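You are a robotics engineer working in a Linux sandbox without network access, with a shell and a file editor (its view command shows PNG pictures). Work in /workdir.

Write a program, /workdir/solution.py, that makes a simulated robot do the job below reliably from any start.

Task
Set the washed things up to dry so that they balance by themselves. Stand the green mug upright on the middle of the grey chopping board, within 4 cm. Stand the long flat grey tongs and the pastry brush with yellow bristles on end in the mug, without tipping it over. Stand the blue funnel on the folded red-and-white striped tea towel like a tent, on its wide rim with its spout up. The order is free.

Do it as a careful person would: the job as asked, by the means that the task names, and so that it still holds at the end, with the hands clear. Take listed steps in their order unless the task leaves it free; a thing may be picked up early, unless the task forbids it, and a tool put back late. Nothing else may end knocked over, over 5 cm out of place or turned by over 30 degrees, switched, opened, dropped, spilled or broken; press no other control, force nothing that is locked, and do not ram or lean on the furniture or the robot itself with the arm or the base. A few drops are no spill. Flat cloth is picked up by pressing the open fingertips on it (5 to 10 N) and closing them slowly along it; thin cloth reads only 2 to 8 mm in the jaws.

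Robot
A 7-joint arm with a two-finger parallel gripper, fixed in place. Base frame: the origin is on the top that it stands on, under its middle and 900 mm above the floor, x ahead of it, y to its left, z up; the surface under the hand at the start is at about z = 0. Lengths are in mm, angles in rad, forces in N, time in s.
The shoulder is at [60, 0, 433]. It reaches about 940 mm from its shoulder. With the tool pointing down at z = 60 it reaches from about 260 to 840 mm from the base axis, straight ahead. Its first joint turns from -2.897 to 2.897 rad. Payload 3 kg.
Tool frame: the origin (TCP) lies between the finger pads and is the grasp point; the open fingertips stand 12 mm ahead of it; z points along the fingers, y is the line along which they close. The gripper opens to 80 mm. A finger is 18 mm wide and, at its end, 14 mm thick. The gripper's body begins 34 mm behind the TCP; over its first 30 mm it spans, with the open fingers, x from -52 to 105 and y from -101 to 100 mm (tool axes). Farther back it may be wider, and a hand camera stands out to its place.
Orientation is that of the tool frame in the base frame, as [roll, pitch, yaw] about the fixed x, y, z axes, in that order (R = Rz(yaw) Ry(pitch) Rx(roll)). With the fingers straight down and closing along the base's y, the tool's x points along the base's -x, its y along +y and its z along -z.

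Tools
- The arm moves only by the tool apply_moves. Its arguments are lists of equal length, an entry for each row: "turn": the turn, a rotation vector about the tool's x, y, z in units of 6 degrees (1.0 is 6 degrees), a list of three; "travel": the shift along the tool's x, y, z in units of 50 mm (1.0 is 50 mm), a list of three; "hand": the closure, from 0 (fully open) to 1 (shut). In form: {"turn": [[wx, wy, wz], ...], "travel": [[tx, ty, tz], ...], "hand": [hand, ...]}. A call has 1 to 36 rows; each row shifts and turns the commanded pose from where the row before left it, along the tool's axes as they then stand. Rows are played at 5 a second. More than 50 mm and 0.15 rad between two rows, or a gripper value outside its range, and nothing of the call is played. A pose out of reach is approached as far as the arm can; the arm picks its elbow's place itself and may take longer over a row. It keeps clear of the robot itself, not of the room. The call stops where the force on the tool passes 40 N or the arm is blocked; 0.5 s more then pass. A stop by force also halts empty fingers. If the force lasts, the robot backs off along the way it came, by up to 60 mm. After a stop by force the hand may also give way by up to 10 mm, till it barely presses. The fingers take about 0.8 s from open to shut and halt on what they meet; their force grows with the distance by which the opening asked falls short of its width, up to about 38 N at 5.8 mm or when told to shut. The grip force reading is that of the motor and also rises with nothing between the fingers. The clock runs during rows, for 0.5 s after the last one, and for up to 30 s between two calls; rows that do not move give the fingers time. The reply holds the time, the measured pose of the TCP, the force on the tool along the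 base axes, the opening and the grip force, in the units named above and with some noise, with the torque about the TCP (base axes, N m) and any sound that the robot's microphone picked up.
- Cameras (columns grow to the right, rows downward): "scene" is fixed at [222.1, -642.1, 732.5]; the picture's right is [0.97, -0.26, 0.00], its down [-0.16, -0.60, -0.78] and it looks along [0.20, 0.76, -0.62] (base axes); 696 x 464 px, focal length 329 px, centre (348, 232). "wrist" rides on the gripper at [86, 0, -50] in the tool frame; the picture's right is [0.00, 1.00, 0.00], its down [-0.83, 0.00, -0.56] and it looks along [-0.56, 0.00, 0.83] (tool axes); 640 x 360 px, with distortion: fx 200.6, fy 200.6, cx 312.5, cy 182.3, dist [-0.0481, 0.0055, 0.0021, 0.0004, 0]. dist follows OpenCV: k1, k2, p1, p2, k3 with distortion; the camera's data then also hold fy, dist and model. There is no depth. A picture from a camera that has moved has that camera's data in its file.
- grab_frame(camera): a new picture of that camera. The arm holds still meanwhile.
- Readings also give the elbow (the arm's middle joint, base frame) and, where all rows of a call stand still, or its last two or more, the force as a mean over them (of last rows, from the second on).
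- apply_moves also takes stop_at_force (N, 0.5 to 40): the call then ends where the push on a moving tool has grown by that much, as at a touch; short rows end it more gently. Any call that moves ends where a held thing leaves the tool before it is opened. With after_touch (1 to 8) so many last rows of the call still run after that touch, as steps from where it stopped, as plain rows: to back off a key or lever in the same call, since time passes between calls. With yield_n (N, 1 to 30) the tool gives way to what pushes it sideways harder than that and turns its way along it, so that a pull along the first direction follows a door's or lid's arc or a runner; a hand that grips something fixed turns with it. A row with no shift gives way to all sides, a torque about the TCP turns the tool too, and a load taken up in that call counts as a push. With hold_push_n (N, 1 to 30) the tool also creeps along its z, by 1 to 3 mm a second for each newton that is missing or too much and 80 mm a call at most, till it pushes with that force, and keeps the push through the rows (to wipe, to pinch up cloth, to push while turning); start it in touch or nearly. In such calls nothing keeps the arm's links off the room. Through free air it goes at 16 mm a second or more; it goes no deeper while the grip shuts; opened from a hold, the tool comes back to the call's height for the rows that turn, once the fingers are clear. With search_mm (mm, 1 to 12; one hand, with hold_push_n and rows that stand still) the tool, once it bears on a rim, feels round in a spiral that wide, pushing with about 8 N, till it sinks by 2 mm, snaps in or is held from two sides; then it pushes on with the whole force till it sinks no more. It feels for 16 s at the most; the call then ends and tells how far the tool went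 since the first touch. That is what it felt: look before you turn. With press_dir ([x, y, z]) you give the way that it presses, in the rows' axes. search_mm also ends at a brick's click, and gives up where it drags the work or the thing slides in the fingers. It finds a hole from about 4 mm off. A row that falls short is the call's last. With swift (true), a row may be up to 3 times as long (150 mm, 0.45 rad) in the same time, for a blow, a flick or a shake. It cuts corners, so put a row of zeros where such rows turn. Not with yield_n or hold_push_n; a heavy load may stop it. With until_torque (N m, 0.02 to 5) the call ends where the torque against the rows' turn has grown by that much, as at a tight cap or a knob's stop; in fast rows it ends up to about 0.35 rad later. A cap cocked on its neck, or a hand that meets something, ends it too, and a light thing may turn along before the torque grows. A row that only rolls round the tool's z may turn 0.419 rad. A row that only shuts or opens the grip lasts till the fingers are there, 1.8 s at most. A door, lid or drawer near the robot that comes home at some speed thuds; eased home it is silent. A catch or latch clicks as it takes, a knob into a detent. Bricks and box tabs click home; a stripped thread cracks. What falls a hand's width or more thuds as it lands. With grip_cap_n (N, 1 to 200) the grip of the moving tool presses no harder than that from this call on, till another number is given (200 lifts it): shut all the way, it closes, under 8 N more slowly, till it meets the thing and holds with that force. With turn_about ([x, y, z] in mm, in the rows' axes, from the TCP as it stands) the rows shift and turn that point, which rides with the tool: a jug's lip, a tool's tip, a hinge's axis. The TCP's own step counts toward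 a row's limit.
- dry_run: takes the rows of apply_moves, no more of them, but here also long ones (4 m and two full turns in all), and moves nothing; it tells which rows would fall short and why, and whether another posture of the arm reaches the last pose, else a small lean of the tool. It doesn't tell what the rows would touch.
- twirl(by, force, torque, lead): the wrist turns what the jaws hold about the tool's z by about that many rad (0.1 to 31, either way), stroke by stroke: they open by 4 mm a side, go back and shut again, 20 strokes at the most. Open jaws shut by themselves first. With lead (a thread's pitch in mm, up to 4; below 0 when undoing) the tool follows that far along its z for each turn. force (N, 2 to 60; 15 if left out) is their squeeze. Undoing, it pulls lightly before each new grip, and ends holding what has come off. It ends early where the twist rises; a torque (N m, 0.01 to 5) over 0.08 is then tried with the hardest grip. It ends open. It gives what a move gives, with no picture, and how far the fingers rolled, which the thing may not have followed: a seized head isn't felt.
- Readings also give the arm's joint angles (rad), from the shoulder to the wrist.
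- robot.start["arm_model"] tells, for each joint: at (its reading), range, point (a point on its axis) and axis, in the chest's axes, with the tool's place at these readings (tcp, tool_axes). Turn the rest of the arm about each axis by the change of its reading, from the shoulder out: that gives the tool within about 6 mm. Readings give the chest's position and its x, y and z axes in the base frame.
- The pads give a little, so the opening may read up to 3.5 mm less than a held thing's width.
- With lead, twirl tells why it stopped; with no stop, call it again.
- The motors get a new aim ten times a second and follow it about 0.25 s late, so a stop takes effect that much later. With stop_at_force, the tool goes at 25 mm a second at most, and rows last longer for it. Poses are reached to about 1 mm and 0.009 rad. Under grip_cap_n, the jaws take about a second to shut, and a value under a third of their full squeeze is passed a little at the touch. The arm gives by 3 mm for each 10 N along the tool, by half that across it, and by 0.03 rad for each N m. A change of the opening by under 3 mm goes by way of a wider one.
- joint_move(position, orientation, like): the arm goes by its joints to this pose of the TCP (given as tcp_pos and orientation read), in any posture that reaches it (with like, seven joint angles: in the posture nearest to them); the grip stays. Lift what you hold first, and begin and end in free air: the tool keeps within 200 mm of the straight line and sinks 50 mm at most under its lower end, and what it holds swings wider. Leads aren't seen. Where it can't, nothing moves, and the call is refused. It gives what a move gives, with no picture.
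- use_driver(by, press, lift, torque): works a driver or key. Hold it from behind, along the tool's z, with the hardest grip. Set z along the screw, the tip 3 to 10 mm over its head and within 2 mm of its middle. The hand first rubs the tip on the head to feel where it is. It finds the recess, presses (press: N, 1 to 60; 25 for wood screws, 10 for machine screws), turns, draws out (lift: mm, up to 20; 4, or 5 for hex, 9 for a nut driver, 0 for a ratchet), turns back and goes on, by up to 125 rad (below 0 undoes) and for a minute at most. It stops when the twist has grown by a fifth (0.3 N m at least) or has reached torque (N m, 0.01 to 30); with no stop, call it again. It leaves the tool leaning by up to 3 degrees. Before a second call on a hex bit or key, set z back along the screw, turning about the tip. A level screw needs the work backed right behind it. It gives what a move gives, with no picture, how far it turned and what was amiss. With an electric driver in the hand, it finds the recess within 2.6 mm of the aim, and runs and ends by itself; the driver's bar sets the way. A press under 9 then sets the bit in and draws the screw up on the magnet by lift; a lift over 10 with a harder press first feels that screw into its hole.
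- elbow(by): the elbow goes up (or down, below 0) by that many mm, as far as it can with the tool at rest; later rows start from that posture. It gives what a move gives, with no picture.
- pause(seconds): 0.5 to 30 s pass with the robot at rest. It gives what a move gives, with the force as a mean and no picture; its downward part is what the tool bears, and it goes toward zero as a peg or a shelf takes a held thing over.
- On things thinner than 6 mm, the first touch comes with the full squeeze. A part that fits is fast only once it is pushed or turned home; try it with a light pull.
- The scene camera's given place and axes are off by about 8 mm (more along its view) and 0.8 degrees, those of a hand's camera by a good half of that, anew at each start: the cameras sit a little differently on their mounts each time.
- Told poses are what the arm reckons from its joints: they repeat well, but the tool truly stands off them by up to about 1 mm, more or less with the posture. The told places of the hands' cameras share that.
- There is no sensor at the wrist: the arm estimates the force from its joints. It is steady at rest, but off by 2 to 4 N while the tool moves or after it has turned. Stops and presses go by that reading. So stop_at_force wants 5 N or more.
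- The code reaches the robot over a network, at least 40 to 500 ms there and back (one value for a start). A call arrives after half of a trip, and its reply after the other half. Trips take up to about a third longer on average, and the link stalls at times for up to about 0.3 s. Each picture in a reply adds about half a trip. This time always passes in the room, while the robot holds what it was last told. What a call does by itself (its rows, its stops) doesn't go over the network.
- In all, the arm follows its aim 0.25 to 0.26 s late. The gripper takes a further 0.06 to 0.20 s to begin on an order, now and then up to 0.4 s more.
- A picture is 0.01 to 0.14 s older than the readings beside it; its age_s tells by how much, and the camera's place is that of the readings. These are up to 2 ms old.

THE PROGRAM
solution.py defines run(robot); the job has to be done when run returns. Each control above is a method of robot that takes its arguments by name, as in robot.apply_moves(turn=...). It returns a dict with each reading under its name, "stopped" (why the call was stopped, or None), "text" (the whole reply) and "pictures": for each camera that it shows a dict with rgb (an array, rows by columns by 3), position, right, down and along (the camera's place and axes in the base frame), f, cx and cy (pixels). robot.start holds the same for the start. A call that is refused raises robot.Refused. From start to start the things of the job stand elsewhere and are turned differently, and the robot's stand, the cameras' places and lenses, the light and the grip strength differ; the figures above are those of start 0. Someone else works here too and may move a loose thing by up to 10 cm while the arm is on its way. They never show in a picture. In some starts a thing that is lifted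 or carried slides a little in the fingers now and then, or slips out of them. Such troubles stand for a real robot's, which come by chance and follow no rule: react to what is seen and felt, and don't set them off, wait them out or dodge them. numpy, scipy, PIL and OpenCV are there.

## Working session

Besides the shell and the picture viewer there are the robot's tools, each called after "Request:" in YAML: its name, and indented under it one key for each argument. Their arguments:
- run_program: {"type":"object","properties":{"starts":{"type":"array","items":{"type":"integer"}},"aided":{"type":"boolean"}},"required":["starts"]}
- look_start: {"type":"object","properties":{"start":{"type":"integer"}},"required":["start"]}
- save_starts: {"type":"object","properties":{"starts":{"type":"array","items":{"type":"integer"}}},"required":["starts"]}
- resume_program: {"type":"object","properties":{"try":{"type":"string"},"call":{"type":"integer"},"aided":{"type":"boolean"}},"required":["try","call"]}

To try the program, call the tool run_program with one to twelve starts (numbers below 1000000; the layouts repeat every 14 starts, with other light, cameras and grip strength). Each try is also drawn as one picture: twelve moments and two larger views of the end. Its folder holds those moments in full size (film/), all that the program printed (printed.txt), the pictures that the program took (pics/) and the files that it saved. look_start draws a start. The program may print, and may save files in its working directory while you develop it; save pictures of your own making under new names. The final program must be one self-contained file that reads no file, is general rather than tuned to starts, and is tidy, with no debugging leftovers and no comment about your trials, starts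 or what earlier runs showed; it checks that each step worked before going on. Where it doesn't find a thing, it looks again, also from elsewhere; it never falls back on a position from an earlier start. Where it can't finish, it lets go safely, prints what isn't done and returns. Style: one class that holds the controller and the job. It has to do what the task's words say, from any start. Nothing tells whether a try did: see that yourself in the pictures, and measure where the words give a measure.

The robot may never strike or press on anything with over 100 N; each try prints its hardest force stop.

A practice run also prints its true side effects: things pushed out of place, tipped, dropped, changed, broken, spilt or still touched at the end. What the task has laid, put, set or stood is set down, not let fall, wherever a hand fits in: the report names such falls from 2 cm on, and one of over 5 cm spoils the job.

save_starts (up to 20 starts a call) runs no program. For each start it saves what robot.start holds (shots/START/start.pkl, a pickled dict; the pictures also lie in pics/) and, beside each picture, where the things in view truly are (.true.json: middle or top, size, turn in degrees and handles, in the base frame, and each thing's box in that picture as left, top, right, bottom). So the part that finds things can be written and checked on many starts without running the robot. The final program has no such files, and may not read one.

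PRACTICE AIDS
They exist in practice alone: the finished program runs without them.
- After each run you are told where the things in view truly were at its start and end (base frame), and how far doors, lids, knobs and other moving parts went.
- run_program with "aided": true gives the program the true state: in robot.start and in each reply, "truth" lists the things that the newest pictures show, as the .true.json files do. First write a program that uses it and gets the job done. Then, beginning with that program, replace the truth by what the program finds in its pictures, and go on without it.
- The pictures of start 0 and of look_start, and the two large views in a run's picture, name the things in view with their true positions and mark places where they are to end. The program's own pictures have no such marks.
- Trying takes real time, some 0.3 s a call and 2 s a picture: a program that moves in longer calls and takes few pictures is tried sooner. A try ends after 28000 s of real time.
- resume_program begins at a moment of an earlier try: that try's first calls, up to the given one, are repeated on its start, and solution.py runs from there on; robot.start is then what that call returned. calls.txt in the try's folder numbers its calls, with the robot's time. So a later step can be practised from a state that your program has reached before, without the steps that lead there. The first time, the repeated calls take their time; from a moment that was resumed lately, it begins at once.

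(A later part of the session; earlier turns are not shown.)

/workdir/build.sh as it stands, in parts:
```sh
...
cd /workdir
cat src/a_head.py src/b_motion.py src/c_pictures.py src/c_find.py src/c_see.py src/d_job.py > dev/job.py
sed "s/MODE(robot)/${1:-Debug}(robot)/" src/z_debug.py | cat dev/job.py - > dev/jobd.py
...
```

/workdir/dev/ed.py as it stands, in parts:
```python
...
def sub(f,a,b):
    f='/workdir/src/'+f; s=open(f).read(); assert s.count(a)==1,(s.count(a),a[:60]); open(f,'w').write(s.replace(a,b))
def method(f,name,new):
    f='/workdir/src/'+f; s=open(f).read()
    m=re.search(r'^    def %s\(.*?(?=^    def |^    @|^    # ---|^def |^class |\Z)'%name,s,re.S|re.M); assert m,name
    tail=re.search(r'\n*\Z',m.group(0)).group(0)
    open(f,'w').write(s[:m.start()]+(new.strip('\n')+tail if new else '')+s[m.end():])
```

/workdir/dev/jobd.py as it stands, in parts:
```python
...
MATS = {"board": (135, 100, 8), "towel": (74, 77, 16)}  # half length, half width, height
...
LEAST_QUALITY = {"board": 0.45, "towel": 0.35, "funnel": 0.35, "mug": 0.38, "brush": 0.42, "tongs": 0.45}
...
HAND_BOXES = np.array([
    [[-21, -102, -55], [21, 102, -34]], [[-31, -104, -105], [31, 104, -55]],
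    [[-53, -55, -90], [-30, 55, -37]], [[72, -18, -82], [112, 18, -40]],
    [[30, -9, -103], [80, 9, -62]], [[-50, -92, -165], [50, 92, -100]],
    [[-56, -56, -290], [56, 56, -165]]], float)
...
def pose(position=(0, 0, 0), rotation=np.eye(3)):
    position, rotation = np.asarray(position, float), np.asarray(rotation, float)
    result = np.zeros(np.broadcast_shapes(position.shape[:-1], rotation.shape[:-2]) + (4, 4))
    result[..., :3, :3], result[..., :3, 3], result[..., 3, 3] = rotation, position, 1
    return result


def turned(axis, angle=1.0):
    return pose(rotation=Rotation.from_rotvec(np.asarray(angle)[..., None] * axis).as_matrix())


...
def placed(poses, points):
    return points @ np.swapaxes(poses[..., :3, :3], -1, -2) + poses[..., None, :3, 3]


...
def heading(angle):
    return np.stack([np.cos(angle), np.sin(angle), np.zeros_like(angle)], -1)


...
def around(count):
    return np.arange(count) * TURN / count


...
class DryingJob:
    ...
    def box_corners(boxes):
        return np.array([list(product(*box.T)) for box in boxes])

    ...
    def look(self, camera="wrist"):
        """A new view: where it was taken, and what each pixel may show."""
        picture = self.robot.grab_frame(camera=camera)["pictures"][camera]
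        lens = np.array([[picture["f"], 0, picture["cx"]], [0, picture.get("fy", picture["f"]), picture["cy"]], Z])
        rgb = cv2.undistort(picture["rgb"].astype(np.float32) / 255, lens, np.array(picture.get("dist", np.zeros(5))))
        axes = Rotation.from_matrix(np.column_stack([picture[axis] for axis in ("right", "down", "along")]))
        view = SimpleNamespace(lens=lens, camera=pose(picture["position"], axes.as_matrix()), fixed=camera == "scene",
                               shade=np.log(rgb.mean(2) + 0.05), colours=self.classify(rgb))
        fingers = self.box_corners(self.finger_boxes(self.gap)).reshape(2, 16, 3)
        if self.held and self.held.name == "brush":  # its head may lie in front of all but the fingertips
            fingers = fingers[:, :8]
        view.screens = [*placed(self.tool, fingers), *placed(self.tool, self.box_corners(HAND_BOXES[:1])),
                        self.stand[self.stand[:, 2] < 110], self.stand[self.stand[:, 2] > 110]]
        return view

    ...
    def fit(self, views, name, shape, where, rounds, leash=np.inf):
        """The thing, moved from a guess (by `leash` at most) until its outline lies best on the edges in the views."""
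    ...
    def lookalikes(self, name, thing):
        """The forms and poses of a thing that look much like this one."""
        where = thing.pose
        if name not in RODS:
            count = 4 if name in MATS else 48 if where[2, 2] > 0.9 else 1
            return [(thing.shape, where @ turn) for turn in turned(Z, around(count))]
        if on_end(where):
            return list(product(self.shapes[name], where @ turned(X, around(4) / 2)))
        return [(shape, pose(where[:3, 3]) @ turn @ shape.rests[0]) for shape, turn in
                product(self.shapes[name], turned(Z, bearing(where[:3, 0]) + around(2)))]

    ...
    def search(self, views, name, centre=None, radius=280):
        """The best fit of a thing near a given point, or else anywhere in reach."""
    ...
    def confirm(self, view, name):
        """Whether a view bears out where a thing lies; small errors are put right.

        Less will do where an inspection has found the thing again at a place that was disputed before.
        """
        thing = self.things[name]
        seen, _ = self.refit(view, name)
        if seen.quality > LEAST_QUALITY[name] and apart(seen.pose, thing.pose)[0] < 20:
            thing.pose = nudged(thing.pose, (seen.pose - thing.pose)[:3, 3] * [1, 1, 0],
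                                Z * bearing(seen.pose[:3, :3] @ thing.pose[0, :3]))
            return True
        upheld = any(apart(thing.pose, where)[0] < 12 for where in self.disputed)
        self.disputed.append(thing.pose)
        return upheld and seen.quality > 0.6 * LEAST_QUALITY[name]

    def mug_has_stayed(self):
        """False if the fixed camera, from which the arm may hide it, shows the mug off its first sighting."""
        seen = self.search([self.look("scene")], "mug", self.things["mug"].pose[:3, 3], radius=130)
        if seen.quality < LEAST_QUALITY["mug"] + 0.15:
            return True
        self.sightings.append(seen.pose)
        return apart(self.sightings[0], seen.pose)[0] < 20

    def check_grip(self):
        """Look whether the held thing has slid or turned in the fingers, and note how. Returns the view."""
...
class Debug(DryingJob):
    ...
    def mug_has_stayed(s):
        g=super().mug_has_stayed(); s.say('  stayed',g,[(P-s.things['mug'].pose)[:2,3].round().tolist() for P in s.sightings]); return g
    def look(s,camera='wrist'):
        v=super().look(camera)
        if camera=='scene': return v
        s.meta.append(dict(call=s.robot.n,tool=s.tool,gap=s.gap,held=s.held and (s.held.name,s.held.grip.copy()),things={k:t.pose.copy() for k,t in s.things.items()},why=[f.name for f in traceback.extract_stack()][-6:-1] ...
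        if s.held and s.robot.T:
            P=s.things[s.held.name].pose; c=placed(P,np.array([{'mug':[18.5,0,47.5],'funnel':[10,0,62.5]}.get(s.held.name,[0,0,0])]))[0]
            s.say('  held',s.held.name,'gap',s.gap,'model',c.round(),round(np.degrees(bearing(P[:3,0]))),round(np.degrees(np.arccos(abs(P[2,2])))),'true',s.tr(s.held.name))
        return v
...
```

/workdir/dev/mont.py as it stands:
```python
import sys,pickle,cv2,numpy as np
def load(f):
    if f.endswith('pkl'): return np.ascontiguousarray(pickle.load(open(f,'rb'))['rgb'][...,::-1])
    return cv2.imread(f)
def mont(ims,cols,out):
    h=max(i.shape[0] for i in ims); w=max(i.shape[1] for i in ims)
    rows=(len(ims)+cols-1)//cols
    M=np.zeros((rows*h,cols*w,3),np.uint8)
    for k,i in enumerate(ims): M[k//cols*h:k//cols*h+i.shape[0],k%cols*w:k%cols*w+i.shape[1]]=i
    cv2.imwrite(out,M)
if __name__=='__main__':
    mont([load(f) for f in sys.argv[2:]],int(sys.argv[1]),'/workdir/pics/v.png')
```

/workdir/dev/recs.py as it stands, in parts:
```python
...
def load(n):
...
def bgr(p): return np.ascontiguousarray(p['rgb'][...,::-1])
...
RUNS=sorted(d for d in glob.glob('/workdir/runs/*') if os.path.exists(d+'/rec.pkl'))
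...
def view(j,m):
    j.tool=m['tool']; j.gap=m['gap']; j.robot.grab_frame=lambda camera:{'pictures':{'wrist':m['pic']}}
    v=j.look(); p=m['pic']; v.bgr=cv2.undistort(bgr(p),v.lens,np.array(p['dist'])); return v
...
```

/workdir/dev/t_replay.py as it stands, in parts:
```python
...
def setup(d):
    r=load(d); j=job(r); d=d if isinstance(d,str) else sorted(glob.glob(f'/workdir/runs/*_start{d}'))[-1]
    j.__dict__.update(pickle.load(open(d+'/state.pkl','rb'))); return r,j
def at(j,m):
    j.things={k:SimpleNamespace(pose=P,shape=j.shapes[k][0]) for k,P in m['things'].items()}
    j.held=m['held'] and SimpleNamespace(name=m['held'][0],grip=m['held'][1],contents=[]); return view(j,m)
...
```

```bash
cd /workdir && python dev/audit.py 011; for n in 169 180; do grep -v "tongs\|brush\|stayed\|board" runs/011_start$n/log.txt | grep -v "refit [fm]" | head -17 | cut -c1-150; echo; done; grep -i "topple" runs/011_*/log.txt | cut -c1-150
```

```text
169 184 369s ok mug 9/10 fun 2 z 143 111 | 11 cost fun 10.3; 34 plan mug None 144; 34 topple failed AttributeError("'NoneType' object h; 40 cost fun 11.4; 50 fun 0.41 d3 a2; 50 tow 0.00 d0 a0; 50 T:towel isn't where it was seen"; 51 fun 0.41 d2 a1; 53 fun 0.47 d4 a2; 56 fun 0.45 d4 a1
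176 137 264s ok mug 8/10 fun 2 z 143 119 | 11 plan funnel None 32; 11 topple failed AttributeError("'NoneType' object h; 17 plan mug None 144; 17 topple failed AttributeError("'NoneType' object h; 119 joint_move None
180 218 419s ok mug 8/11 fun 4 z 144 112 | 11 cost fun 10.5; 19 fun 0.26 d3 a2; 34 seen fun0.52; 34 plan mug None 144; 34 topple failed AttributeError("'NoneType' object h; 40 cost fun 10.6; 42 fun 0.39 d5 a1; 48 heldErr fun 18; 50 heldErr fun 17; 50 fun 0.29 d15 a1 MOVED; 50 tow 0.00 d0 a0; 50 T:towel isn't where it was seen"; 51 heldErr fun 17; 51 fun 0.28 d24 a7 MOVED; 53 heldErr fun 18; 53 fun 0.29 d4 a2; 56 heldErr fun 17; 56 fun 0.31 d4 a2; 135   stayed False [[-15.0, 4.0], [-15.0, 5.0], [-21.; 154 plan brush None 288; 164 bru 0.69 d12 a13 MOVED; 166 heldErr bru 10; 169 heldErr bru 10; 195 bru 0.43 d4 a0
[11 19s] plan funnel cost 10.3 at [ 0.  0. 98.] tilt 1.25 -> 0.72 wrist -2.6 -> 0.5 axis [-0.74  0.45 -0.5 ] cpu 2.6
[19 52s]   held funnel gap 16.5 model [294.  16. 113.] -145 0 true [297, 15, 112] -145 0 [50, 175]
[19 52s] plan funnel cost 4.3 at [ 0. -0. 98.] tilt 1.25 -> 0.72 wrist -2.6 -> -0.1 axis [-0.84 -0.21 -0.5 ] cpu 0.2
[21 60s]   held funnel gap 16.5 model [110. 390.  67.] -166 67 true [109, 391, 69] -166 113 [-33, 172]
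[24 65s]   held funnel gap 16.5 model [109. 391.  25.] -166 67 true [109, 392, 27] -166 113 [-75, 130]
[24 65s] release funnel lowest -0.3 q [ 1.43  0.89  0.04  1.92 -0.17  1.04  0.04]
[34 79s]   seen funnel [107. 338.  53.] [-0.86 -0.13 -0.5 ] q 0.71  true [105, 393, 24] -165 113 [-81, 130]
[34 79s] plan mug None 144
[34 79s] topple failed AttributeError("'NoneType' object has no attribute 'grasp'")
[40 90s]   seen mug [695. 288.   0.] [-0.78 -0.63  0.  ] q 0.85  true [680, 275, 48] -141 0 [0, 95]
[40 90s] plan funnel cost 11.4 at [ 0.  0. 98.] tilt 0.72 -> 1.25 wrist -0.0 -> -1.4 axis [-0.51  0.86  0.  ] cpu 0.1
[48 106s]   held funnel gap 16.3 model [105. 392.  75.] -171 67 true [105, 392, 75] -165 113 [-31, 180]
[48 106s] plan funnel cost 4.4 at [-1.  1. 99.] tilt 0.73 -> 1.25 wrist -0.0 -> -1.4 axis [-0.52  0.85  0.  ] cpu 0.1
[50 115s]   held funnel gap 16.3 model [ 543. -172.  120.] 122 0 true [545, -173, 120] 110 1 [56, 184]
[50 115s]   refit towel q 0.00 n 15 d 0 a 0 
[50 115s] TROUBLE RuntimeError("the towel isn't where it was seen") [ 548. -182.  156.] gap 16.3 q [-0.7   0.7   0.01  2.04  1.26  1.35 -2.74]
[51 115s]   held funnel gap 16.3 model [ 543. -172.  120.] 122 0 true [545, -172, 120] 110 1 [56, 184]

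[11 18s] plan funnel cost 10.5 at [ 0.  0. 98.] tilt 1.25 -> 0.72 wrist -2.1 -> -0.6 axis [ 0.84 -0.21 -0.5 ] cpu 1.8
[19 50s]   held funnel gap 16.5 model [260.  21. 113.] 66 0 true [260, 20, 113] 65 0 [50, 175]
[19 50s] plan funnel cost 4.2 at [-0. -0. 98.] tilt 1.25 -> 0.72 wrist -2.1 -> 0.2 axis [ 0.45 -0.74 -0.5 ] cpu 0.2
[21 57s]   held funnel gap 16.5 model [290. 319.  66.] -59 67 true [290, 319, 66] -59 113 [-36, 168]
[24 62s]   held funnel gap 16.5 model [289. 320.  26.] -59 67 true [289, 320, 27] -59 113 [-75, 129]
[24 62s] release funnel lowest 1.4 q [ 0.96  0.89 -0.05  1.93  0.19  1.05 -0.03]
[34 75s]   seen funnel [249. 275.  54.] [0.24 0.3  0.92] q 0.52  true [292, 318, 24] -59 113 [-81, 130]
[34 75s] plan mug None 144
[34 75s] topple failed AttributeError("'NoneType' object has no attribute 'grasp'")
[40 88s]   seen mug [755.  96.   0.] [0.98 0.2  0.  ] q 0.78  true [773, 99, 48] 12 0 [0, 95]
[40 88s] plan funnel cost 10.6 at [ 0.  0. 98.] tilt 0.72 -> 1.25 wrist 0.1 -> -2.2 axis [ 0.11 -0.99  0.  ] cpu 0.2
[48 103s]   held funnel gap 16.2 model [290. 327.  89.] 50 67 true [292, 318, 74] -59 113 [-31, 180]
[48 103s] plan funnel cost 4.4 at [ 1.  0. 98.] tilt 0.72 -> 1.25 wrist 0.1 -> -2.1 axis [ 0.09 -1.    0.  ] cpu 0.1
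[50 110s]   held funnel gap 16.2 model [ 502. -241.  120.] -85 0 true [507, -225, 121] 49 1 [57, 184]
[50 110s]   refit towel q 0.00 n 15 d 0 a 0 
[50 110s] TROUBLE RuntimeError("the towel isn't where it was seen") [ 501. -232.  156.] gap 16.2 q [-0.73  0.9  -0.04  1.63  0.7   1.74 -2.77]
[51 110s]   held funnel gap 16.2 model [ 502. -241.  120.] -85 0 true [507, -225, 121] 49 0 [58, 184]

runs/011_start169/log.txt:[34 79s] topple failed AttributeError("'NoneType' object has no attribute 'grasp'")
runs/011_start176/log.txt:[11 18s] topple failed AttributeError("'NoneType' object has no attribute 'grasp'")
runs/011_start176/log.txt:[17 46s] topple failed AttributeError("'NoneType' object has no attribute 'grasp'")
runs/011_start180/log.txt:[34 75s] topple failed AttributeError("'NoneType' object has no attribute 'grasp'")
```

```bash
cd /workdir && grep "^\[1[2-4][0-9] " runs/011_start180/log.txt | grep -v "refit\|plan" | cut -c1-140; python - <<'E'
import sys; sys.path.insert(0,'dev')
from recs import *
from jobd import *
ims=[]
r=load(180)
for i,(k,kw,rep,T) in enumerate(r['log']):
    if 'scene' in rep.get('pictures',{}) and i<150:
        p=rep['pictures']['scene']; c=(np.array([520,-10,60])-p['position'])@np.array([p['right'],p['down'],p['along']]).T
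        x,y=c[:2]/c[2]*p['f']+[p['cx'],p['cy']]
        ims.append(cv2.resize(cv2.getRectSubPix(bgr(p),(110,110),(x,y-5)),None,fx=2,fy=2))
mont(ims,len(ims),'pics/v.png')
E
```

```text
[127 242s]   held tongs gap 16.0 model [614. 383.  57.] -127 0 true [613, 380, 56] 53 2 [48, 64]
[129 247s]   held tongs gap 16.0 model [445. -10. 275.] -180 67 true [443, -11, 278] 1 67 [135, 420]
[130 247s]   stayed True [[-15.0, 4.0], [-15.0, 5.0]]
[134 258s]   held tongs gap 16.0 model [470. -10. 154.] 180 67 true [468, -10, 157] 0 67 [14, 299]
[135 258s]   stayed False [[-15.0, 4.0], [-15.0, 5.0], [-21.0, 39.0]]
[138 264s]   held tongs gap 16.0 model [456.  22. 277.] 151 67 true [454, 23, 279] -28 67 [136, 422]
[139 264s]   stayed True [[-15.0, 4.0], [-15.0, 5.0], [-21.0, 39.0], [-15.0, 5.0]]
[143 275s]   held tongs gap 16.0 model [474.  10. 154.] 150 67 true [472, 11, 156] -30 67 [14, 299]
[144 275s]   stayed True [[-15.0, 4.0], [-15.0, 5.0], [-21.0, 39.0], [-15.0, 5.0]]
[144 275s] release tongs lowest 12.8 q [-0.04  0.67 -0.1   1.95  0.37  1.48  0.15]
```

View /workdir/pics/v.png

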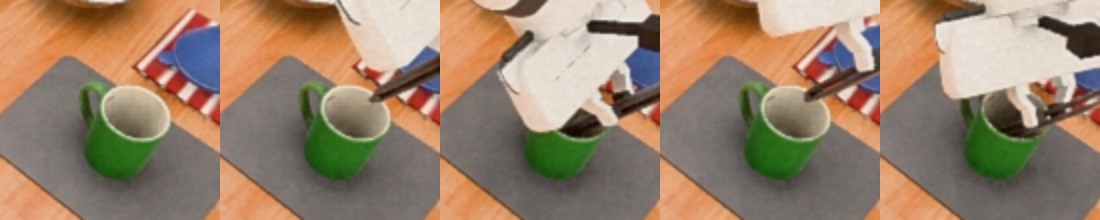

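```bash
cd /workdir && export OMP_NUM_THREADS=1 && python - <<'E'
import sys; sys.path.insert(0,'dev')
from ed import *
method('c_see.py','mug_has_stayed','''    def mug_has_stayed(self):
        """False if the fixed camera, from which the arm may hide it, shows the mug off its first sighting."""
        views, mug = [self.look("scene")], self.things["mug"]
        seen = self.search(views, "mug", mug.pose[:3, 3], radius=130)
        if seen.quality < LEAST_QUALITY["mug"] + 0.15:
            return True
        self.sightings.append(seen.pose)
        return self.fit(views, "mug", mug.shape, self.sightings[0], 5, leash=12).quality > seen.quality - 0.25
''')
sub('c_pictures.py','''        view.screens = [*placed(self.tool, fingers), *placed(self.tool, self.box_corners(HAND_BOXES[:1])),
''','''        hand = self.box_corners(HAND_BOXES if view.fixed else HAND_BOXES[:1])
        view.screens = [*placed(self.tool, fingers), *placed(self.tool, hand),
''')
sub('c_see.py','''        upheld = any(''','''        if seen.length < 40:  # it is out of this camera's sight
            return True
        upheld = any(''')
sub('c_find.py','''            count = 4 if name in MATS else 48 if where[2, 2] > 0.9 else 1
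            return [(thing.shape, where @ turn) for turn in turned(Z, around(count))]''','''            return list(product(self.shapes[name], where @ turned(Z, around(4 if name in MATS else 48))))''')
E
./build.sh Debug; cat > dev/t_stay.py <<'E'
import sys; sys.path.insert(0,'dev')
from t_replay import *
from jobd import *
def one(d):
    r,j=setup(d); s=''; first=None
    for i,(k,kw,rep,T) in enumerate(r['log']):
        if 'scene' in rep.get('pictures',{}):
            m=[m for m in r['meta'] if m['call']<=i+1][-1]; at(j,m); j.robot.grab_frame=lambda camera:rep
            if not m['held']: j.sightings.clear()
            s+=' '+'FT'[int(j.mug_has_stayed())]
            if m['held'] and j.sightings:
                keep=list(j.sightings)
                for a in around(3): j.sightings=[pose(40*heading(a+1))@keep[0]]; s+='ft'[int(j.mug_has_stayed())]
                j.sightings=keep
    return d[-3:]+s
if __name__=='__main__':
    with Pool(2) as p: print('; '.join(p.map(one,[d for d in RUNS if '/010' in d or '/011' in d],1)))
E
python dev/t_survey.py 011 | head -1; python dev/t_stay.py
```

```text
011_start169 fun 0.08 (-167 -189 100 -134) 0 36s; 011_start176 0 32s; 011_start180 fun 0.36 (-31 -315 39 123) 0 36s
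155 T Tfff Tfff T Tfff Tfff; 158 T Tfff Tfff T Tfff Tfff; 161 T Tfff Tfff T Tfff Tfff; 162 T Tfff Tfff T Tfff Tfff; 163 T Tfff Tttt T Tttt Tttt; 164 T Tfff Tfff T T Tfff Tfff; 165 T Tfff Tfff T Tfff Tfff; 166 T Tfff Tttt T Tfff Tttt; 167 T Tfff Tfff T Tfff Tfff; 169 T Tfff Tfff T Tfff Tfff; 176 T Tfff Tfff T Tfff Tttt; 180 T Tfff Tftf Tfff Tttt T Tfff Tfff
```

Request:
run_program:
  starts: [182,184,185,186,187,188,189,191,192,193]
  aided: true

```text
start 182: the program ran to its end; ended at 240 s after 123 calls; force stops 0; side effects: none; picture: runs/012_start182/film.png
truly, at the start (base frame, mm): mug middle [826.0, 97.0, 48.0], turned 165.0 degrees; grey chopping board top [554.0, 192.0, 8.0], turned 179.0 degrees; grey tongs middle [716.0, 367.0, 7.0], turned -15.0 degrees; mug top [843.0, 92.0, 7.0], turned 165.0 degrees; yellow pastry brush middle [275.0, 285.0, 5.0], turned 135.0 degrees; funnel middle [256.0, -77.0, 63.0], turned 90.0 degrees; folded tea towel middle [500.0, -230.0, 8.0], turned 180.0 degrees; grey chopping board middle [554.0, 192.0, 4.0], turned 179.0 degrees
truly, at the end (base frame, mm): mug middle [546.0, 189.0, 56.0], turned -171.0 degrees; grey chopping board top [554.0, 192.0, 8.0], turned 179.0 degrees; grey tongs middle [525.0, 230.0, 143.0], turned -44.0 degrees; mug top [564.0, 192.0, 15.0], turned -171.0 degrees; yellow pastry brush middle [533.0, 204.0, 111.0], turned 138.0 degrees; funnel middle [497.0, -221.0, 79.0], turned 113.0 degrees; folded tea towel middle [500.0, -230.0, 8.0], turned -180.0 degrees; lid middle [600.0, -550.0, 282.0], turned -180.0 degrees; lid middle [470.0, -550.0, 95.0], turned 180.0 degrees; lemon middle [360.0, -353.0, 28.0]; lemon middle [299.0, -320.0, 28.0]; garlic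 bulb middle [380.0, -450.0, 26.0], turned -180.0 degrees; balsamic bottle middle [600.0, -550.0, 144.0], turned -180.0 degrees; spice jar middle [470.0, -550.0, 50.0], turned 180.0 degrees
truly, parts that move: sprung leg of the tongs turns from 0 (shut) to 9 (open) degrees: -0 at the start, -0 to 4.3 on the way, 3.5 at the end; induction plate heat dial turns from 210 (shut) to 0 (open) degrees: 210 at the start, 210 to 210 on the way, 210 at the end; head of the pepper mill turns from 0 (shut) to 360 (open) degrees: 0 at the start, 0 to 0 on the way, 0 at the end
Everything is set up to dry.

start 184: the program ran to its end; ended at 246 s after 137 calls; force stops 0; side effects: none; picture: runs/012_start184/film.png
truly, at the start (base frame, mm): mug middle [583.0, 205.0, 48.0], turned -92.0 degrees; grey chopping board top [587.0, -57.0, 8.0], turned 3.0 degrees; grey tongs middle [834.0, 350.0, 7.0], turned 37.0 degrees; mug top [584.0, 223.0, 7.0], turned -92.0 degrees; yellow pastry brush middle [358.0, 169.0, 5.0], turned 138.0 degrees; funnel middle [275.0, -20.0, 63.0], turned 149.0 degrees; folded tea towel middle [550.0, -280.0, 8.0], turned 180.0 degrees; lemon middle [349.0, -370.0, 28.0]; lemon middle [410.0, -403.0, 28.0]; grey chopping board middle [587.0, -57.0, 4.0], turned 3.0 degrees; garlic bulb middle [430.0, -500.0, 26.0], turned -180.0 degrees
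truly, at the end (base frame, mm): mug middle [583.0, -66.0, 56.0], turned -114.0 degrees; grey chopping board top [587.0, -57.0, 8.0], turned 3.0 degrees; grey tongs middle [566.0, -1.0, 143.0], turned -62.0 degrees; mug top [591.0, -50.0, 15.0], turned -114.0 degrees; yellow pastry brush middle [565.0, -29.0, 111.0], turned 119.0 degrees; funnel middle [549.0, -273.0, 79.0], turned 82.0 degrees; folded tea towel middle [550.0, -280.0, 8.0], turned -180.0 degrees; lid middle [650.0, -600.0, 282.0], turned -180.0 degrees; lemon middle [410.0, -403.0, 28.0]; lid middle [520.0, -600.0, 95.0], turned 180.0 degrees; lemon middle [349.0, -370.0, 28.0]; garlic bulb middle [430.0, -500.0, 26.0], turned -180.0 degrees; balsamic bottle middle [650.0, -600.0, 144.0], turned -180.0 degrees; spice jar middle [520.0, -600.0, 50.0], turned 180.0 degrees; sprung leg of the tongs middle [573.0, -12.0, 155.0], turned to 4.5 degrees (shut 0.0, open 9.0)
truly, parts that move: sprung leg of the tongs turns from 0 (shut) to 9 (open) degrees: -0 at the start, -0 to 4.5 on the way, 4.5 at the end; head of the pepper mill turns from 0 (shut) to 360 (open) degrees: 0 at the start, 0 to 0 on the way, 0 at the end; right double base unit door turns from 0 (shut) to 108 (open) degrees: 0 at the start, 0 to 0 on the way, 0 at the end
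Trying again: the mug isn't where it was seen.
Everything is set up to dry.

start 185: the program ran to its end; ended at 300 s after 139 calls; force stops 0; side effects: none; picture: runs/012_start185/film.png
truly, at the start (base frame, mm): mug middle [673.0, 280.0, 48.0], turned 89.0 degrees; grey chopping board top [570.0, 40.0, 8.0], turned 180.0 degrees; grey tongs middle [431.0, 429.0, 7.0], turned -167.0 degrees; mug top [673.0, 262.0, 7.0], turned 89.0 degrees; yellow pastry brush middle [356.0, 282.0, 5.0], turned -170.0 degrees; funnel middle [298.0, -26.0, 63.0], turned 62.0 degrees; folded tea towel middle [550.0, -180.0, 8.0], turned 180.0 degrees; grey chopping board middle [570.0, 40.0, 4.0], turned 180.0 degrees; lemon middle [349.0, -271.0, 28.0]; lemon middle [410.0, -303.0, 28.0]; steel bowl of chopped herbs middle [769.0, -191.0, 35.0], turned 180.0 degrees
truly, at the end (base frame, mm): mug middle [574.0, 48.0, 56.0], turned 65.0 degrees; grey chopping board top [570.0, 40.0, 8.0], turned 180.0 degrees; grey tongs middle [544.0, -18.0, 143.0], turned 65.0 degrees; yellow pastry brush middle [552.0, 15.0, 119.0], turned -86.0 degrees; funnel middle [550.0, -169.0, 79.0], turned 84.0 degrees; folded tea towel middle [550.0, -180.0, 8.0], turned 180.0 degrees; lid middle [650.0, -500.0, 282.0], turned 180.0 degrees; lid middle [520.0, -500.0, 95.0], turned 180.0 degrees; lemon middle [410.0, -303.0, 28.0]; balsamic bottle middle [650.0, -500.0, 144.0], turned 180.0 degrees; garlic bulb middle [430.0, -400.0, 26.0], turned 180.0 degrees; lemon middle [349.0, -271.0, 28.0]; sprung leg of the tongs middle [546.0, -15.0, 149.0], turned to -0.0 degrees (shut 0.0, open 9.0); spice jar middle [520.0, -500.0, 50.0], turned 180.0 degrees
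truly, parts that move: sprung leg of the tongs turns from 0 (shut) to 9 (open) degrees: -0 at the start, -0 to 3.9 on the way, -0 at the end; head of the pepper mill turns from 0 (shut) to 360 (open) degrees: 0 at the start, 0 to 0 on the way, 0 at the end
Trying again: the funnel isn't where it was seen.
Everything is set up to dry.

start 186: the program ran to its end; ended at 224 s after 123 calls; force stops 0; side effects: none; picture: runs/012_start186/film.png
truly, at the start (base frame, mm): mug middle [736.0, -263.0, 48.0], turned 174.0 degrees; grey chopping board top [431.0, -375.0, 8.0], turned 135.0 degrees; grey tongs middle [547.0, -79.0, 7.0], turned 136.0 degrees; mug top [754.0, -264.0, 7.0], turned 174.0 degrees; yellow pastry brush middle [415.0, 145.0, 5.0], turned 56.0 degrees; funnel middle [209.0, -137.0, 63.0], turned 55.0 degrees; folded tea towel middle [262.0, -516.0, 8.0], turned 135.0 degrees; sprung leg of the tongs middle [549.0, -82.0, 13.0], turned to -0.0 degrees (shut 0.0, open 9.0)
truly, at the end (base frame, mm): mug middle [421.0, -373.0, 56.0], turned 157.0 degrees; grey chopping board top [431.0, -375.0, 8.0], turned 135.0 degrees; grey tongs middle [469.0, -335.0, 143.0], turned -123.0 degrees; mug top [438.0, -380.0, 15.0], turned 157.0 degrees; yellow pastry brush middle [444.0, -347.0, 111.0], turned 59.0 degrees; funnel middle [265.0, -505.0, 79.0], turned 56.0 degrees; folded tea towel middle [262.0, -516.0, 8.0], turned 135.0 degrees; lid middle [14.0, -721.0, 95.0], turned 135.0 degrees; lemon middle [76.0, -504.0, 28.0]; balsamic bottle middle [106.0, -813.0, 144.0], turned 135.0 degrees; lemon middle [56.0, -438.0, 28.0]; garlic bulb middle [21.0, -587.0, 26.0], turned 135.0 degrees; spice jar middle [14.0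, -721.0, 50.0], turned 135.0 degrees
truly, parts that move: sprung leg of the tongs turns from 0 (shut) to 9 (open) degrees: -0 at the start, -0 to 3.6 on the way, 1.9 at the end; top drawer slides from 0 (shut) to 495 (open) mm: 0 at the start, 0 to 0 on the way, 0 at the end; induction plate heat dial turns from 210 (shut) to 0 (open) degrees: 210 at the start, 210 to 210 on the way, 210 at the end; head of the pepper mill turns from 0 (shut) to 360 (open) degrees: 0 at the start, 0 to 0 on the way, 0 at the end
Everything is set up to dry.

start 187: the program ran to its end; ended at 271 s after 125 calls; force stops 0; side effects: none; picture: runs/012_start187/film.png
truly, at the start (base frame, mm): mug middle [725.0, 368.0, 48.0], turned 148.0 degrees; grey chopping board top [673.0, 98.0, 8.0], turned 87.0 degrees; grey tongs middle [453.0, 472.0, 7.0], turned 23.0 degrees; mug top [740.0, 359.0, 7.0], turned 148.0 degrees; yellow pastry brush middle [454.0, 220.0, 5.0], turned 108.0 degrees; funnel middle [342.0, -35.0, 63.0], turned 178.0 degrees; folded tea towel middle [550.0, -180.0, 8.0], turned 180.0 degrees; sprung leg of the tongs middle [449.0, 471.0, 13.0], turned to -0.0 degrees (shut 0.0, open 9.0); grey chopping board middle [673.0, 98.0, 4.0], turned 87.0 degrees
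truly, at the end (base frame, mm): mug middle [667.0, 106.0, 56.0], turned 127.0 degrees; grey chopping board top [673.0, 98.0, 8.0], turned 87.0 degrees; grey tongs middle [680.0, 38.0, 144.0], turned 91.0 degrees; mug top [678.0, 92.0, 15.0], turned 127.0 degrees; yellow pastry brush middle [661.0, 63.0, 113.0], turned -92.0 degrees; funnel middle [538.0, -179.0, 79.0], turned 178.0 degrees; folded tea towel middle [550.0, -180.0, 8.0], turned 180.0 degrees; lid middle [650.0, -500.0, 282.0], turned 180.0 degrees; lid middle [520.0, -500.0, 95.0], turned 180.0 degrees; lemon middle [410.0, -303.0, 28.0]; balsamic bottle middle [650.0, -500.0, 144.0], turned 180.0 degrees; garlic bulb middle [430.0, -400.0, 26.0], turned 180.0 degrees; lemon middle [349.0, -271.0, 28.0]; spice jar middle [520.0, -500.0, 50.0], turned 180.0 degrees
truly, parts that move: sprung leg of the tongs turns from 0 (shut) to 9 (open) degrees: -0 at the start, -0 to 4 on the way, 0.8 at the end; head of the pepper mill turns from 0 (shut) to 360 (open) degrees: 0 at the start, 0 to 0 on the way, 0 at the end
Everything is set up to dry.

start 188: the program ran to its end; ended at 432 s after 187 calls; force stops 0; side effects: none; picture: runs/012_start188/film.png
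truly, at the start (base frame, mm): mug middle [740.0, 368.0, 48.0], turned 55.0 degrees; grey chopping board top [570.0, 90.0, 8.0], turned -180.0 degrees; grey tongs middle [501.0, 490.0, 7.0], turned 24.0 degrees; mug top [730.0, 353.0, 7.0], turned 55.0 degrees; yellow pastry brush middle [249.0, 296.0, 5.0], turned 173.0 degrees; funnel middle [310.0, 125.0, 63.0], turned -71.0 degrees; folded tea towel middle [550.0, -130.0, 8.0], turned 180.0 degrees; lemon middle [410.0, -253.0, 28.0]; lemon middle [349.0, -220.0, 28.0]; grey chopping board middle [570.0, 90.0, 4.0], turned -180.0 degrees; garlic bulb middle [430.0, -350.0, 26.0], turned -180.0 degrees; lid middle [650.0, -450.0, 282.0], turned -180.0 degrees; steel bowl of chopped herbs middle [769.0, -140.0, 35.0], turned 180.0 degrees; lid middle [520.0, -450.0, 95.0], turned 180.0 degrees; balsamic bottle middle [650.0, -450.0, 144.0], turned -180.0 degrees; spice jar middle [520.0, -450.0, 50.0], turned 180.0 degrees
truly, at the end (base frame, mm): mug middle [575.0, 97.0, 56.0], turned 40.0 degrees; grey tongs middle [508.0, 71.0, 143.0], turned 16.0 degrees; yellow pastry brush middle [536.0, 64.0, 112.0], turned -162.0 degrees; funnel middle [547.0, -140.0, 79.0], turned -93.0 degrees; folded tea towel middle [550.0, -130.0, 8.0], turned 180.0 degrees; lid middle [650.0, -450.0, 282.0], turned -180.0 degrees; lid middle [520.0, -450.0, 95.0], turned 180.0 degrees; lemon middle [410.0, -253.0, 28.0]; balsamic bottle middle [650.0, -450.0, 144.0], turned -180.0 degrees; garlic bulb middle [430.0, -350.0, 26.0], turned -180.0 degrees; lemon middle [349.0, -220.0, 28.0]; spice jar middle [520.0, -450.0, 50.0], turned 180.0 degrees; sprung leg of the tongs middle [515.0, 74.0, 152.0], turned to 2.0 degrees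 (shut 0.0, open 9.0); steel bowl of chopped herbs middle [769.0, -140.0, 35.0], turned 180.0 degrees
truly, parts that move: sprung leg of the tongs turns from 0 (shut) to 9 (open) degrees: -0 at the start, -0 to 3.6 on the way, 2 at the end; head of the pepper mill turns from 0 (shut) to 360 (open) degrees: 0 at the start, 0 to 0 on the way, 0 at the end
Trying again: the brush left the fingers.
Trying again: the brush left the fingers.
Everything is set up to dry.

start 189: the program ran to its end; ended at 307 s after 180 calls; force stops 0; side effects: none; picture: runs/012_start189/film.png
truly, at the start (base frame, mm): mug middle [638.0, 284.0, 48.0], turned -127.0 degrees; grey chopping board top [596.0, 57.0, 8.0], turned 179.0 degrees; grey tongs middle [500.0, 436.0, 7.0], turned 4.0 degrees; mug top [649.0, 298.0, 7.0], turned -127.0 degrees; yellow pastry brush middle [180.0, 306.0, 5.0], turned -144.0 degrees; funnel middle [314.0, -68.0, 63.0], turned 91.0 degrees; folded tea towel middle [550.0, -180.0, 8.0], turned 180.0 degrees; sprung leg of the tongs middle [496.0, 436.0, 13.0], turned to -0.0 degrees (shut 0.0, open 9.0); top drawer middle [180.0, 274.0, -130.0], slid to 0.0 (shut 0.0, open 495.0)
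truly, at the end (base frame, mm): mug middle [592.0, 49.0, 56.0], turned -126.0 degrees; grey chopping board top [596.0, 57.0, 8.0], turned 179.0 degrees; grey tongs middle [578.0, 112.0, 144.0], turned -60.0 degrees; mug top [603.0, 64.0, 15.0], turned -126.0 degrees; yellow pastry brush middle [577.0, 84.0, 111.0], turned 122.0 degrees; funnel middle [543.0, -169.0, 79.0], turned 111.0 degrees; folded tea towel middle [550.0, -180.0, 8.0], turned -180.0 degrees; lid middle [520.0, -500.0, 95.0], turned 180.0 degrees; lemon middle [410.0, -303.0, 28.0]; balsamic bottle middle [650.0, -500.0, 144.0], turned -180.0 degrees; garlic bulb middle [430.0, -400.0, 26.0], turned -180.0 degrees; lemon middle [349.0, -270.0, 28.0]; spice jar middle [520.0, -500.0, 50.0], turned 180.0 degrees
truly, parts that move: sprung leg of the tongs turns from 0 (shut) to 9 (open) degrees: -0 at the start, -0 to 3.5 on the way, 3.1 at the end; top drawer slides from 0 (shut) to 495 (open) mm: 0 at the start, 0 to 0 on the way, 0 at the end; head of the pepper mill turns from 0 (shut) to 360 (open) degrees: 0 at the start, 0 to 0 on the way, 0 at the end; second drawer slides from 0 (shut) to 495 (open) mm: 0 at the start, 0 to 0 on the way, 0 at the end; third drawer slides from 0 (shut) to 495 (open) mm: 0 at the start, 0 to 0 on the way, 0 at the end
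Trying again: the funnel isn't where it was seen.
Trying again: the tongs left the fingers.
Everything is set up to dry.

start 191: the program ran to its end; ended at 369 s after 188 calls; force stops 0; side effects: none; picture: runs/012_start191/film.png
truly, at the start (base frame, mm): mug middle [649.0, 215.0, 48.0], turned 86.0 degrees; grey chopping board top [520.0, -110.0, 8.0], turned 180.0 degrees; grey tongs middle [750.0, 336.0, 7.0], turned 3.0 degrees; yellow pastry brush middle [415.0, 75.0, 5.0], turned -160.0 degrees; funnel middle [275.0, -93.0, 63.0], turned 78.0 degrees; folded tea towel middle [500.0, -330.0, 8.0], turned 180.0 degrees; sprung leg of the tongs middle [747.0, 336.0, 13.0], turned to -0.0 degrees (shut 0.0, open 9.0)
truly, at the end (base frame, mm): mug middle [527.0, -105.0, 56.0], turned 40.0 degrees; grey tongs middle [460.0, -128.0, 144.0], turned 15.0 degrees; yellow pastry brush middle [509.0, -109.0, 120.0], turned 137.0 degrees; funnel middle [498.0, -321.0, 79.0], turned 101.0 degrees; folded tea towel middle [500.0, -330.0, 8.0], turned 180.0 degrees; lemon middle [360.0, -453.0, 28.0]; lid middle [470.0, -650.0, 95.0], turned 180.0 degrees; lemon middle [299.0, -421.0, 28.0]; garlic bulb middle [380.0, -550.0, 26.0], turned 180.0 degrees; sprung leg of the tongs middle [465.0, -126.0, 151.0], turned to 1.0 degrees (shut 0.0, open 9.0); balsamic bottle middle [600.0, -650.0, 144.0], turned 180.0 degrees; spice jar middle [470.0, -650.0, 50.0], turned 180.0 degrees
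truly, parts that move: sprung leg of the tongs turns from 0 (shut) to 9 (open) degrees: -0 at the start, -0 to 4.3 on the way, 1 at the end; head of the pepper mill turns from 0 (shut) to 360 (open) degrees: 0 at the start, 0 to 0 on the way, 0 at the end
Trying again: the tongs left the fingers.
Trying again: the tongs left the fingers.
Everything is set up to dry.

start 192: the program ran to its end; ended at 232 s after 123 calls; force stops 0; side effects: none; picture: runs/012_start192/film.png
truly, at the start (base frame, mm): mug middle [523.0, 285.0, 48.0], turned -176.0 degrees; grey chopping board top [570.0, 90.0, 8.0], turned -180.0 degrees; grey tongs middle [601.0, 535.0, 7.0], turned -171.0 degrees; mug top [541.0, 286.0, 7.0], turned -176.0 degrees; yellow pastry brush middle [478.0, 400.0, 5.0], turned 3.0 degrees; funnel middle [327.0, 155.0, 63.0], turned -73.0 degrees; folded tea towel middle [550.0, -130.0, 8.0], turned 180.0 degrees; lemon middle [410.0, -253.0, 28.0]; lemon middle [349.0, -220.0, 28.0]; garlic bulb middle [430.0, -350.0, 26.0], turned -180.0 degrees; grey chopping board middle [570.0, 90.0, 4.0], turned -180.0 degrees; lid middle [520.0, -450.0, 95.0], turned 180.0 degrees; lid middle [650.0, -450.0, 282.0], turned -180.0 degrees; spice jar middle [520.0, -450.0, 50.0], turned 180.0 degrees; steel bowl of chopped herbs middle [769.0, -140.0, 35.0], turned 180.0 degrees; balsamic bottle middle [650.0, -450.0, 144.0], turned -180.0 degrees
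truly, at the end (base frame, mm): mug middle [564.0, 98.0, 56.0], turned 138.0 degrees; grey chopping board top [570.0, 90.0, 8.0], turned -180.0 degrees; grey tongs middle [567.0, 33.0, 144.0], turned 76.0 degrees; mug top [578.0, 86.0, 15.0], turned 138.0 degrees; yellow pastry brush middle [569.0, 67.0, 119.0], turned -71.0 degrees; funnel middle [545.0, -139.0, 79.0], turned -118.0 degrees; folded tea towel middle [550.0, -130.0, 8.0], turned -180.0 degrees; lid middle [650.0, -450.0, 282.0], turned -180.0 degrees; lid middle [520.0, -450.0, 95.0], turned 180.0 degrees; lemon middle [410.0, -253.0, 28.0]; balsamic bottle middle [650.0, -450.0, 144.0], turned -180.0 degrees; garlic bulb middle [430.0, -350.0, 26.0], turned -180.0 degrees; lemon middle [349.0, -220.0, 28.0]; sprung leg of the tongs middle [570.0, 36.0, 150.0], turned to 0.3 degrees (shut 0.0, open 9.0); spice jar middle [520.0, -450.0, 50.0], turned 180.0 degrees; steel bowl of chopped herbs middle [769.0, -140.0, 35.0], turned 180.0 degrees
truly, parts that move: sprung leg of the tongs turns from 0 (shut) to 9 (open) degrees: -0 at the start, -0 to 4.4 on the way, 0.3 at the end; right double base unit door turns from 0 (shut) to 108 (open) degrees: 0 at the start, 0 to 0 on the way, 0 at the end
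Everything is set up to dry.

start 193: the program ran to its end; ended at 280 s after 159 calls; force stops 0; side effects: none; picture: runs/012_start193/film.png
truly, at the start (base frame, mm): mug middle [820.0, 368.0, 48.0], turned -152.0 degrees; grey chopping board top [570.0, 40.0, 8.0], turned 180.0 degrees; grey tongs middle [525.0, 375.0, 7.0], turned 98.0 degrees; mug top [836.0, 377.0, 7.0], turned -152.0 degrees; yellow pastry brush middle [248.0, 280.0, 5.0], turned 83.0 degrees; funnel middle [334.0, -59.0, 63.0], turned 95.0 degrees; folded tea towel middle [550.0, -180.0, 8.0], turned 180.0 degrees; grey chopping board middle [570.0, 40.0, 4.0], turned 180.0 degrees; lemon middle [410.0, -303.0, 28.0]; steel bowl of chopped herbs middle [769.0, -191.0, 35.0], turned 180.0 degrees; lemon middle [349.0, -271.0, 28.0]; garlic bulb middle [430.0, -400.0, 26.0], turned 180.0 degrees; lid middle [520.0, -500.0, 95.0], turned 180.0 degrees; balsamic bottle middle [650.0, -500.0, 144.0], turned 180.0 degrees
truly, at the end (base frame, mm): mug middle [574.0, 32.0, 56.0], turned -78.0 degrees; grey chopping board top [570.0, 40.0, 8.0], turned 180.0 degrees; grey tongs middle [524.0, 78.0, 143.0], turned -29.0 degrees; mug top [570.0, 49.0, 15.0], turned -78.0 degrees; yellow pastry brush middle [569.0, 56.0, 120.0], turned 91.0 degrees; funnel middle [559.0, -176.0, 79.0], turned 28.0 degrees; folded tea towel middle [550.0, -180.0, 8.0], turned 180.0 degrees; lid middle [520.0, -500.0, 95.0], turned 180.0 degrees; lemon middle [410.0, -303.0, 28.0]; balsamic bottle middle [650.0, -500.0, 144.0], turned 180.0 degrees; garlic bulb middle [430.0, -400.0, 26.0], turned 180.0 degrees; lemon middle [349.0, -271.0, 28.0]; spice jar middle [520.0, -500.0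, 50.0], turned 180.0 degrees; sprung leg of the tongs middle [529.0, 76.0, 151.0], turned to 1.3 degrees (shut 0.0, open 9.0); steel bowl of chopped herbs middle [769.0, -191.0, 35.0], turned 180.0 degrees
truly, parts that move: sprung leg of the tongs turns from 0 (shut) to 9 (open) degrees: -0 at the start, -0 to 4.1 on the way, 1.3 at the end; induction plate heat dial turns from 210 (shut) to 0 (open) degrees: 210 at the start, 210 to 210 on the way, 210 at the end; head of the pepper mill turns from 0 (shut) to 360 (open) degrees: 0 at the start, 0 to 0 on the way, 0 at the end
Trying again: the board isn't where it was seen.
Everything is set up to dry.
```

```bash
cd /workdir && export OMP_NUM_THREADS=1 && python dev/audit.py 012 2>&1 | head -150; wc -l src/*.py; cat build.sh
```

```text
182 123 240s ok mug 10/9 fun 1 z 143 111 | 
184 137 246s ok mug 9/10 fun 4 z 143 111 | 36 mug 0.77 d62 a1 MOVED; 36 T:mug isn't where it was seen"
185 139 299s ok mug 10/9 fun 1 z 143 119 | 13 fun 0.72 d53 a1 MOVED; 13 T:funnel isn't where it was seen"; 61 mug 0.79 d4 a3 MOVED; 121 joint_move None
186 123 224s ok mug 9/10 fun 4 z 143 111 | 
187 125 270s ok mug 9/10 fun 2 z 144 113 | 107 joint_move None
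188 187 431s ok mug 10/9 fun 2 z 143 112 | 84 cost bru 13.2; 91 T:brush left the fingers'; 103 cost bru 13.7; 136 T:brush left the fingers'; 164 bru 0.40 d3 a2
189 180 307s ok mug 10/9 fun 4 z 144 111 | 13 fun 0.73 d89 a1 MOVED; 13 T:funnel isn't where it was seen"; 33 heldErr fun 12; 33 fun 0.70 d13 a1 MOVED; 79 T:tongs left the fingers'; 118 plan brush None 288
191 188 369s ok mug 10/9 fun 1 z 144 120 | 42 mug 0.77 d3 a2 MOVED; 65 T:tongs left the fingers'; 87 T:tongs left the fingers'; 126 cost bru 7.9
192 123 231s ok mug 9/10 fun 0 z 144 119 | 
193 159 280s ok mug 10/9 fun 1 z 143 120 | 9 joint_move None; 44 mug 0.57 d7 a6 MOVED; 46 boa 0.63 d22 a1 MOVED; 46 T:board isn't where it was seen"; 141 joint_move None
  206 src/a_head.py
  201 src/b_motion.py
  224 src/c_find.py
  126 src/c_pictures.py
  104 src/c_see.py
  305 src/d_job.py
   96 src/z_debug.py
 1262 total
#!/bin/bash
cd /workdir
cat src/a_head.py src/b_motion.py src/c_pictures.py src/c_find.py src/c_see.py src/d_job.py > dev/job.py
sed "s/MODE(robot)/${1:-Debug}(robot)/" src/z_debug.py | cat dev/job.py - > dev/jobd.py
if [ "$1" = final ]; then cp dev/job.py solution.py; else cp dev/jobd.py solution.py; fi
```

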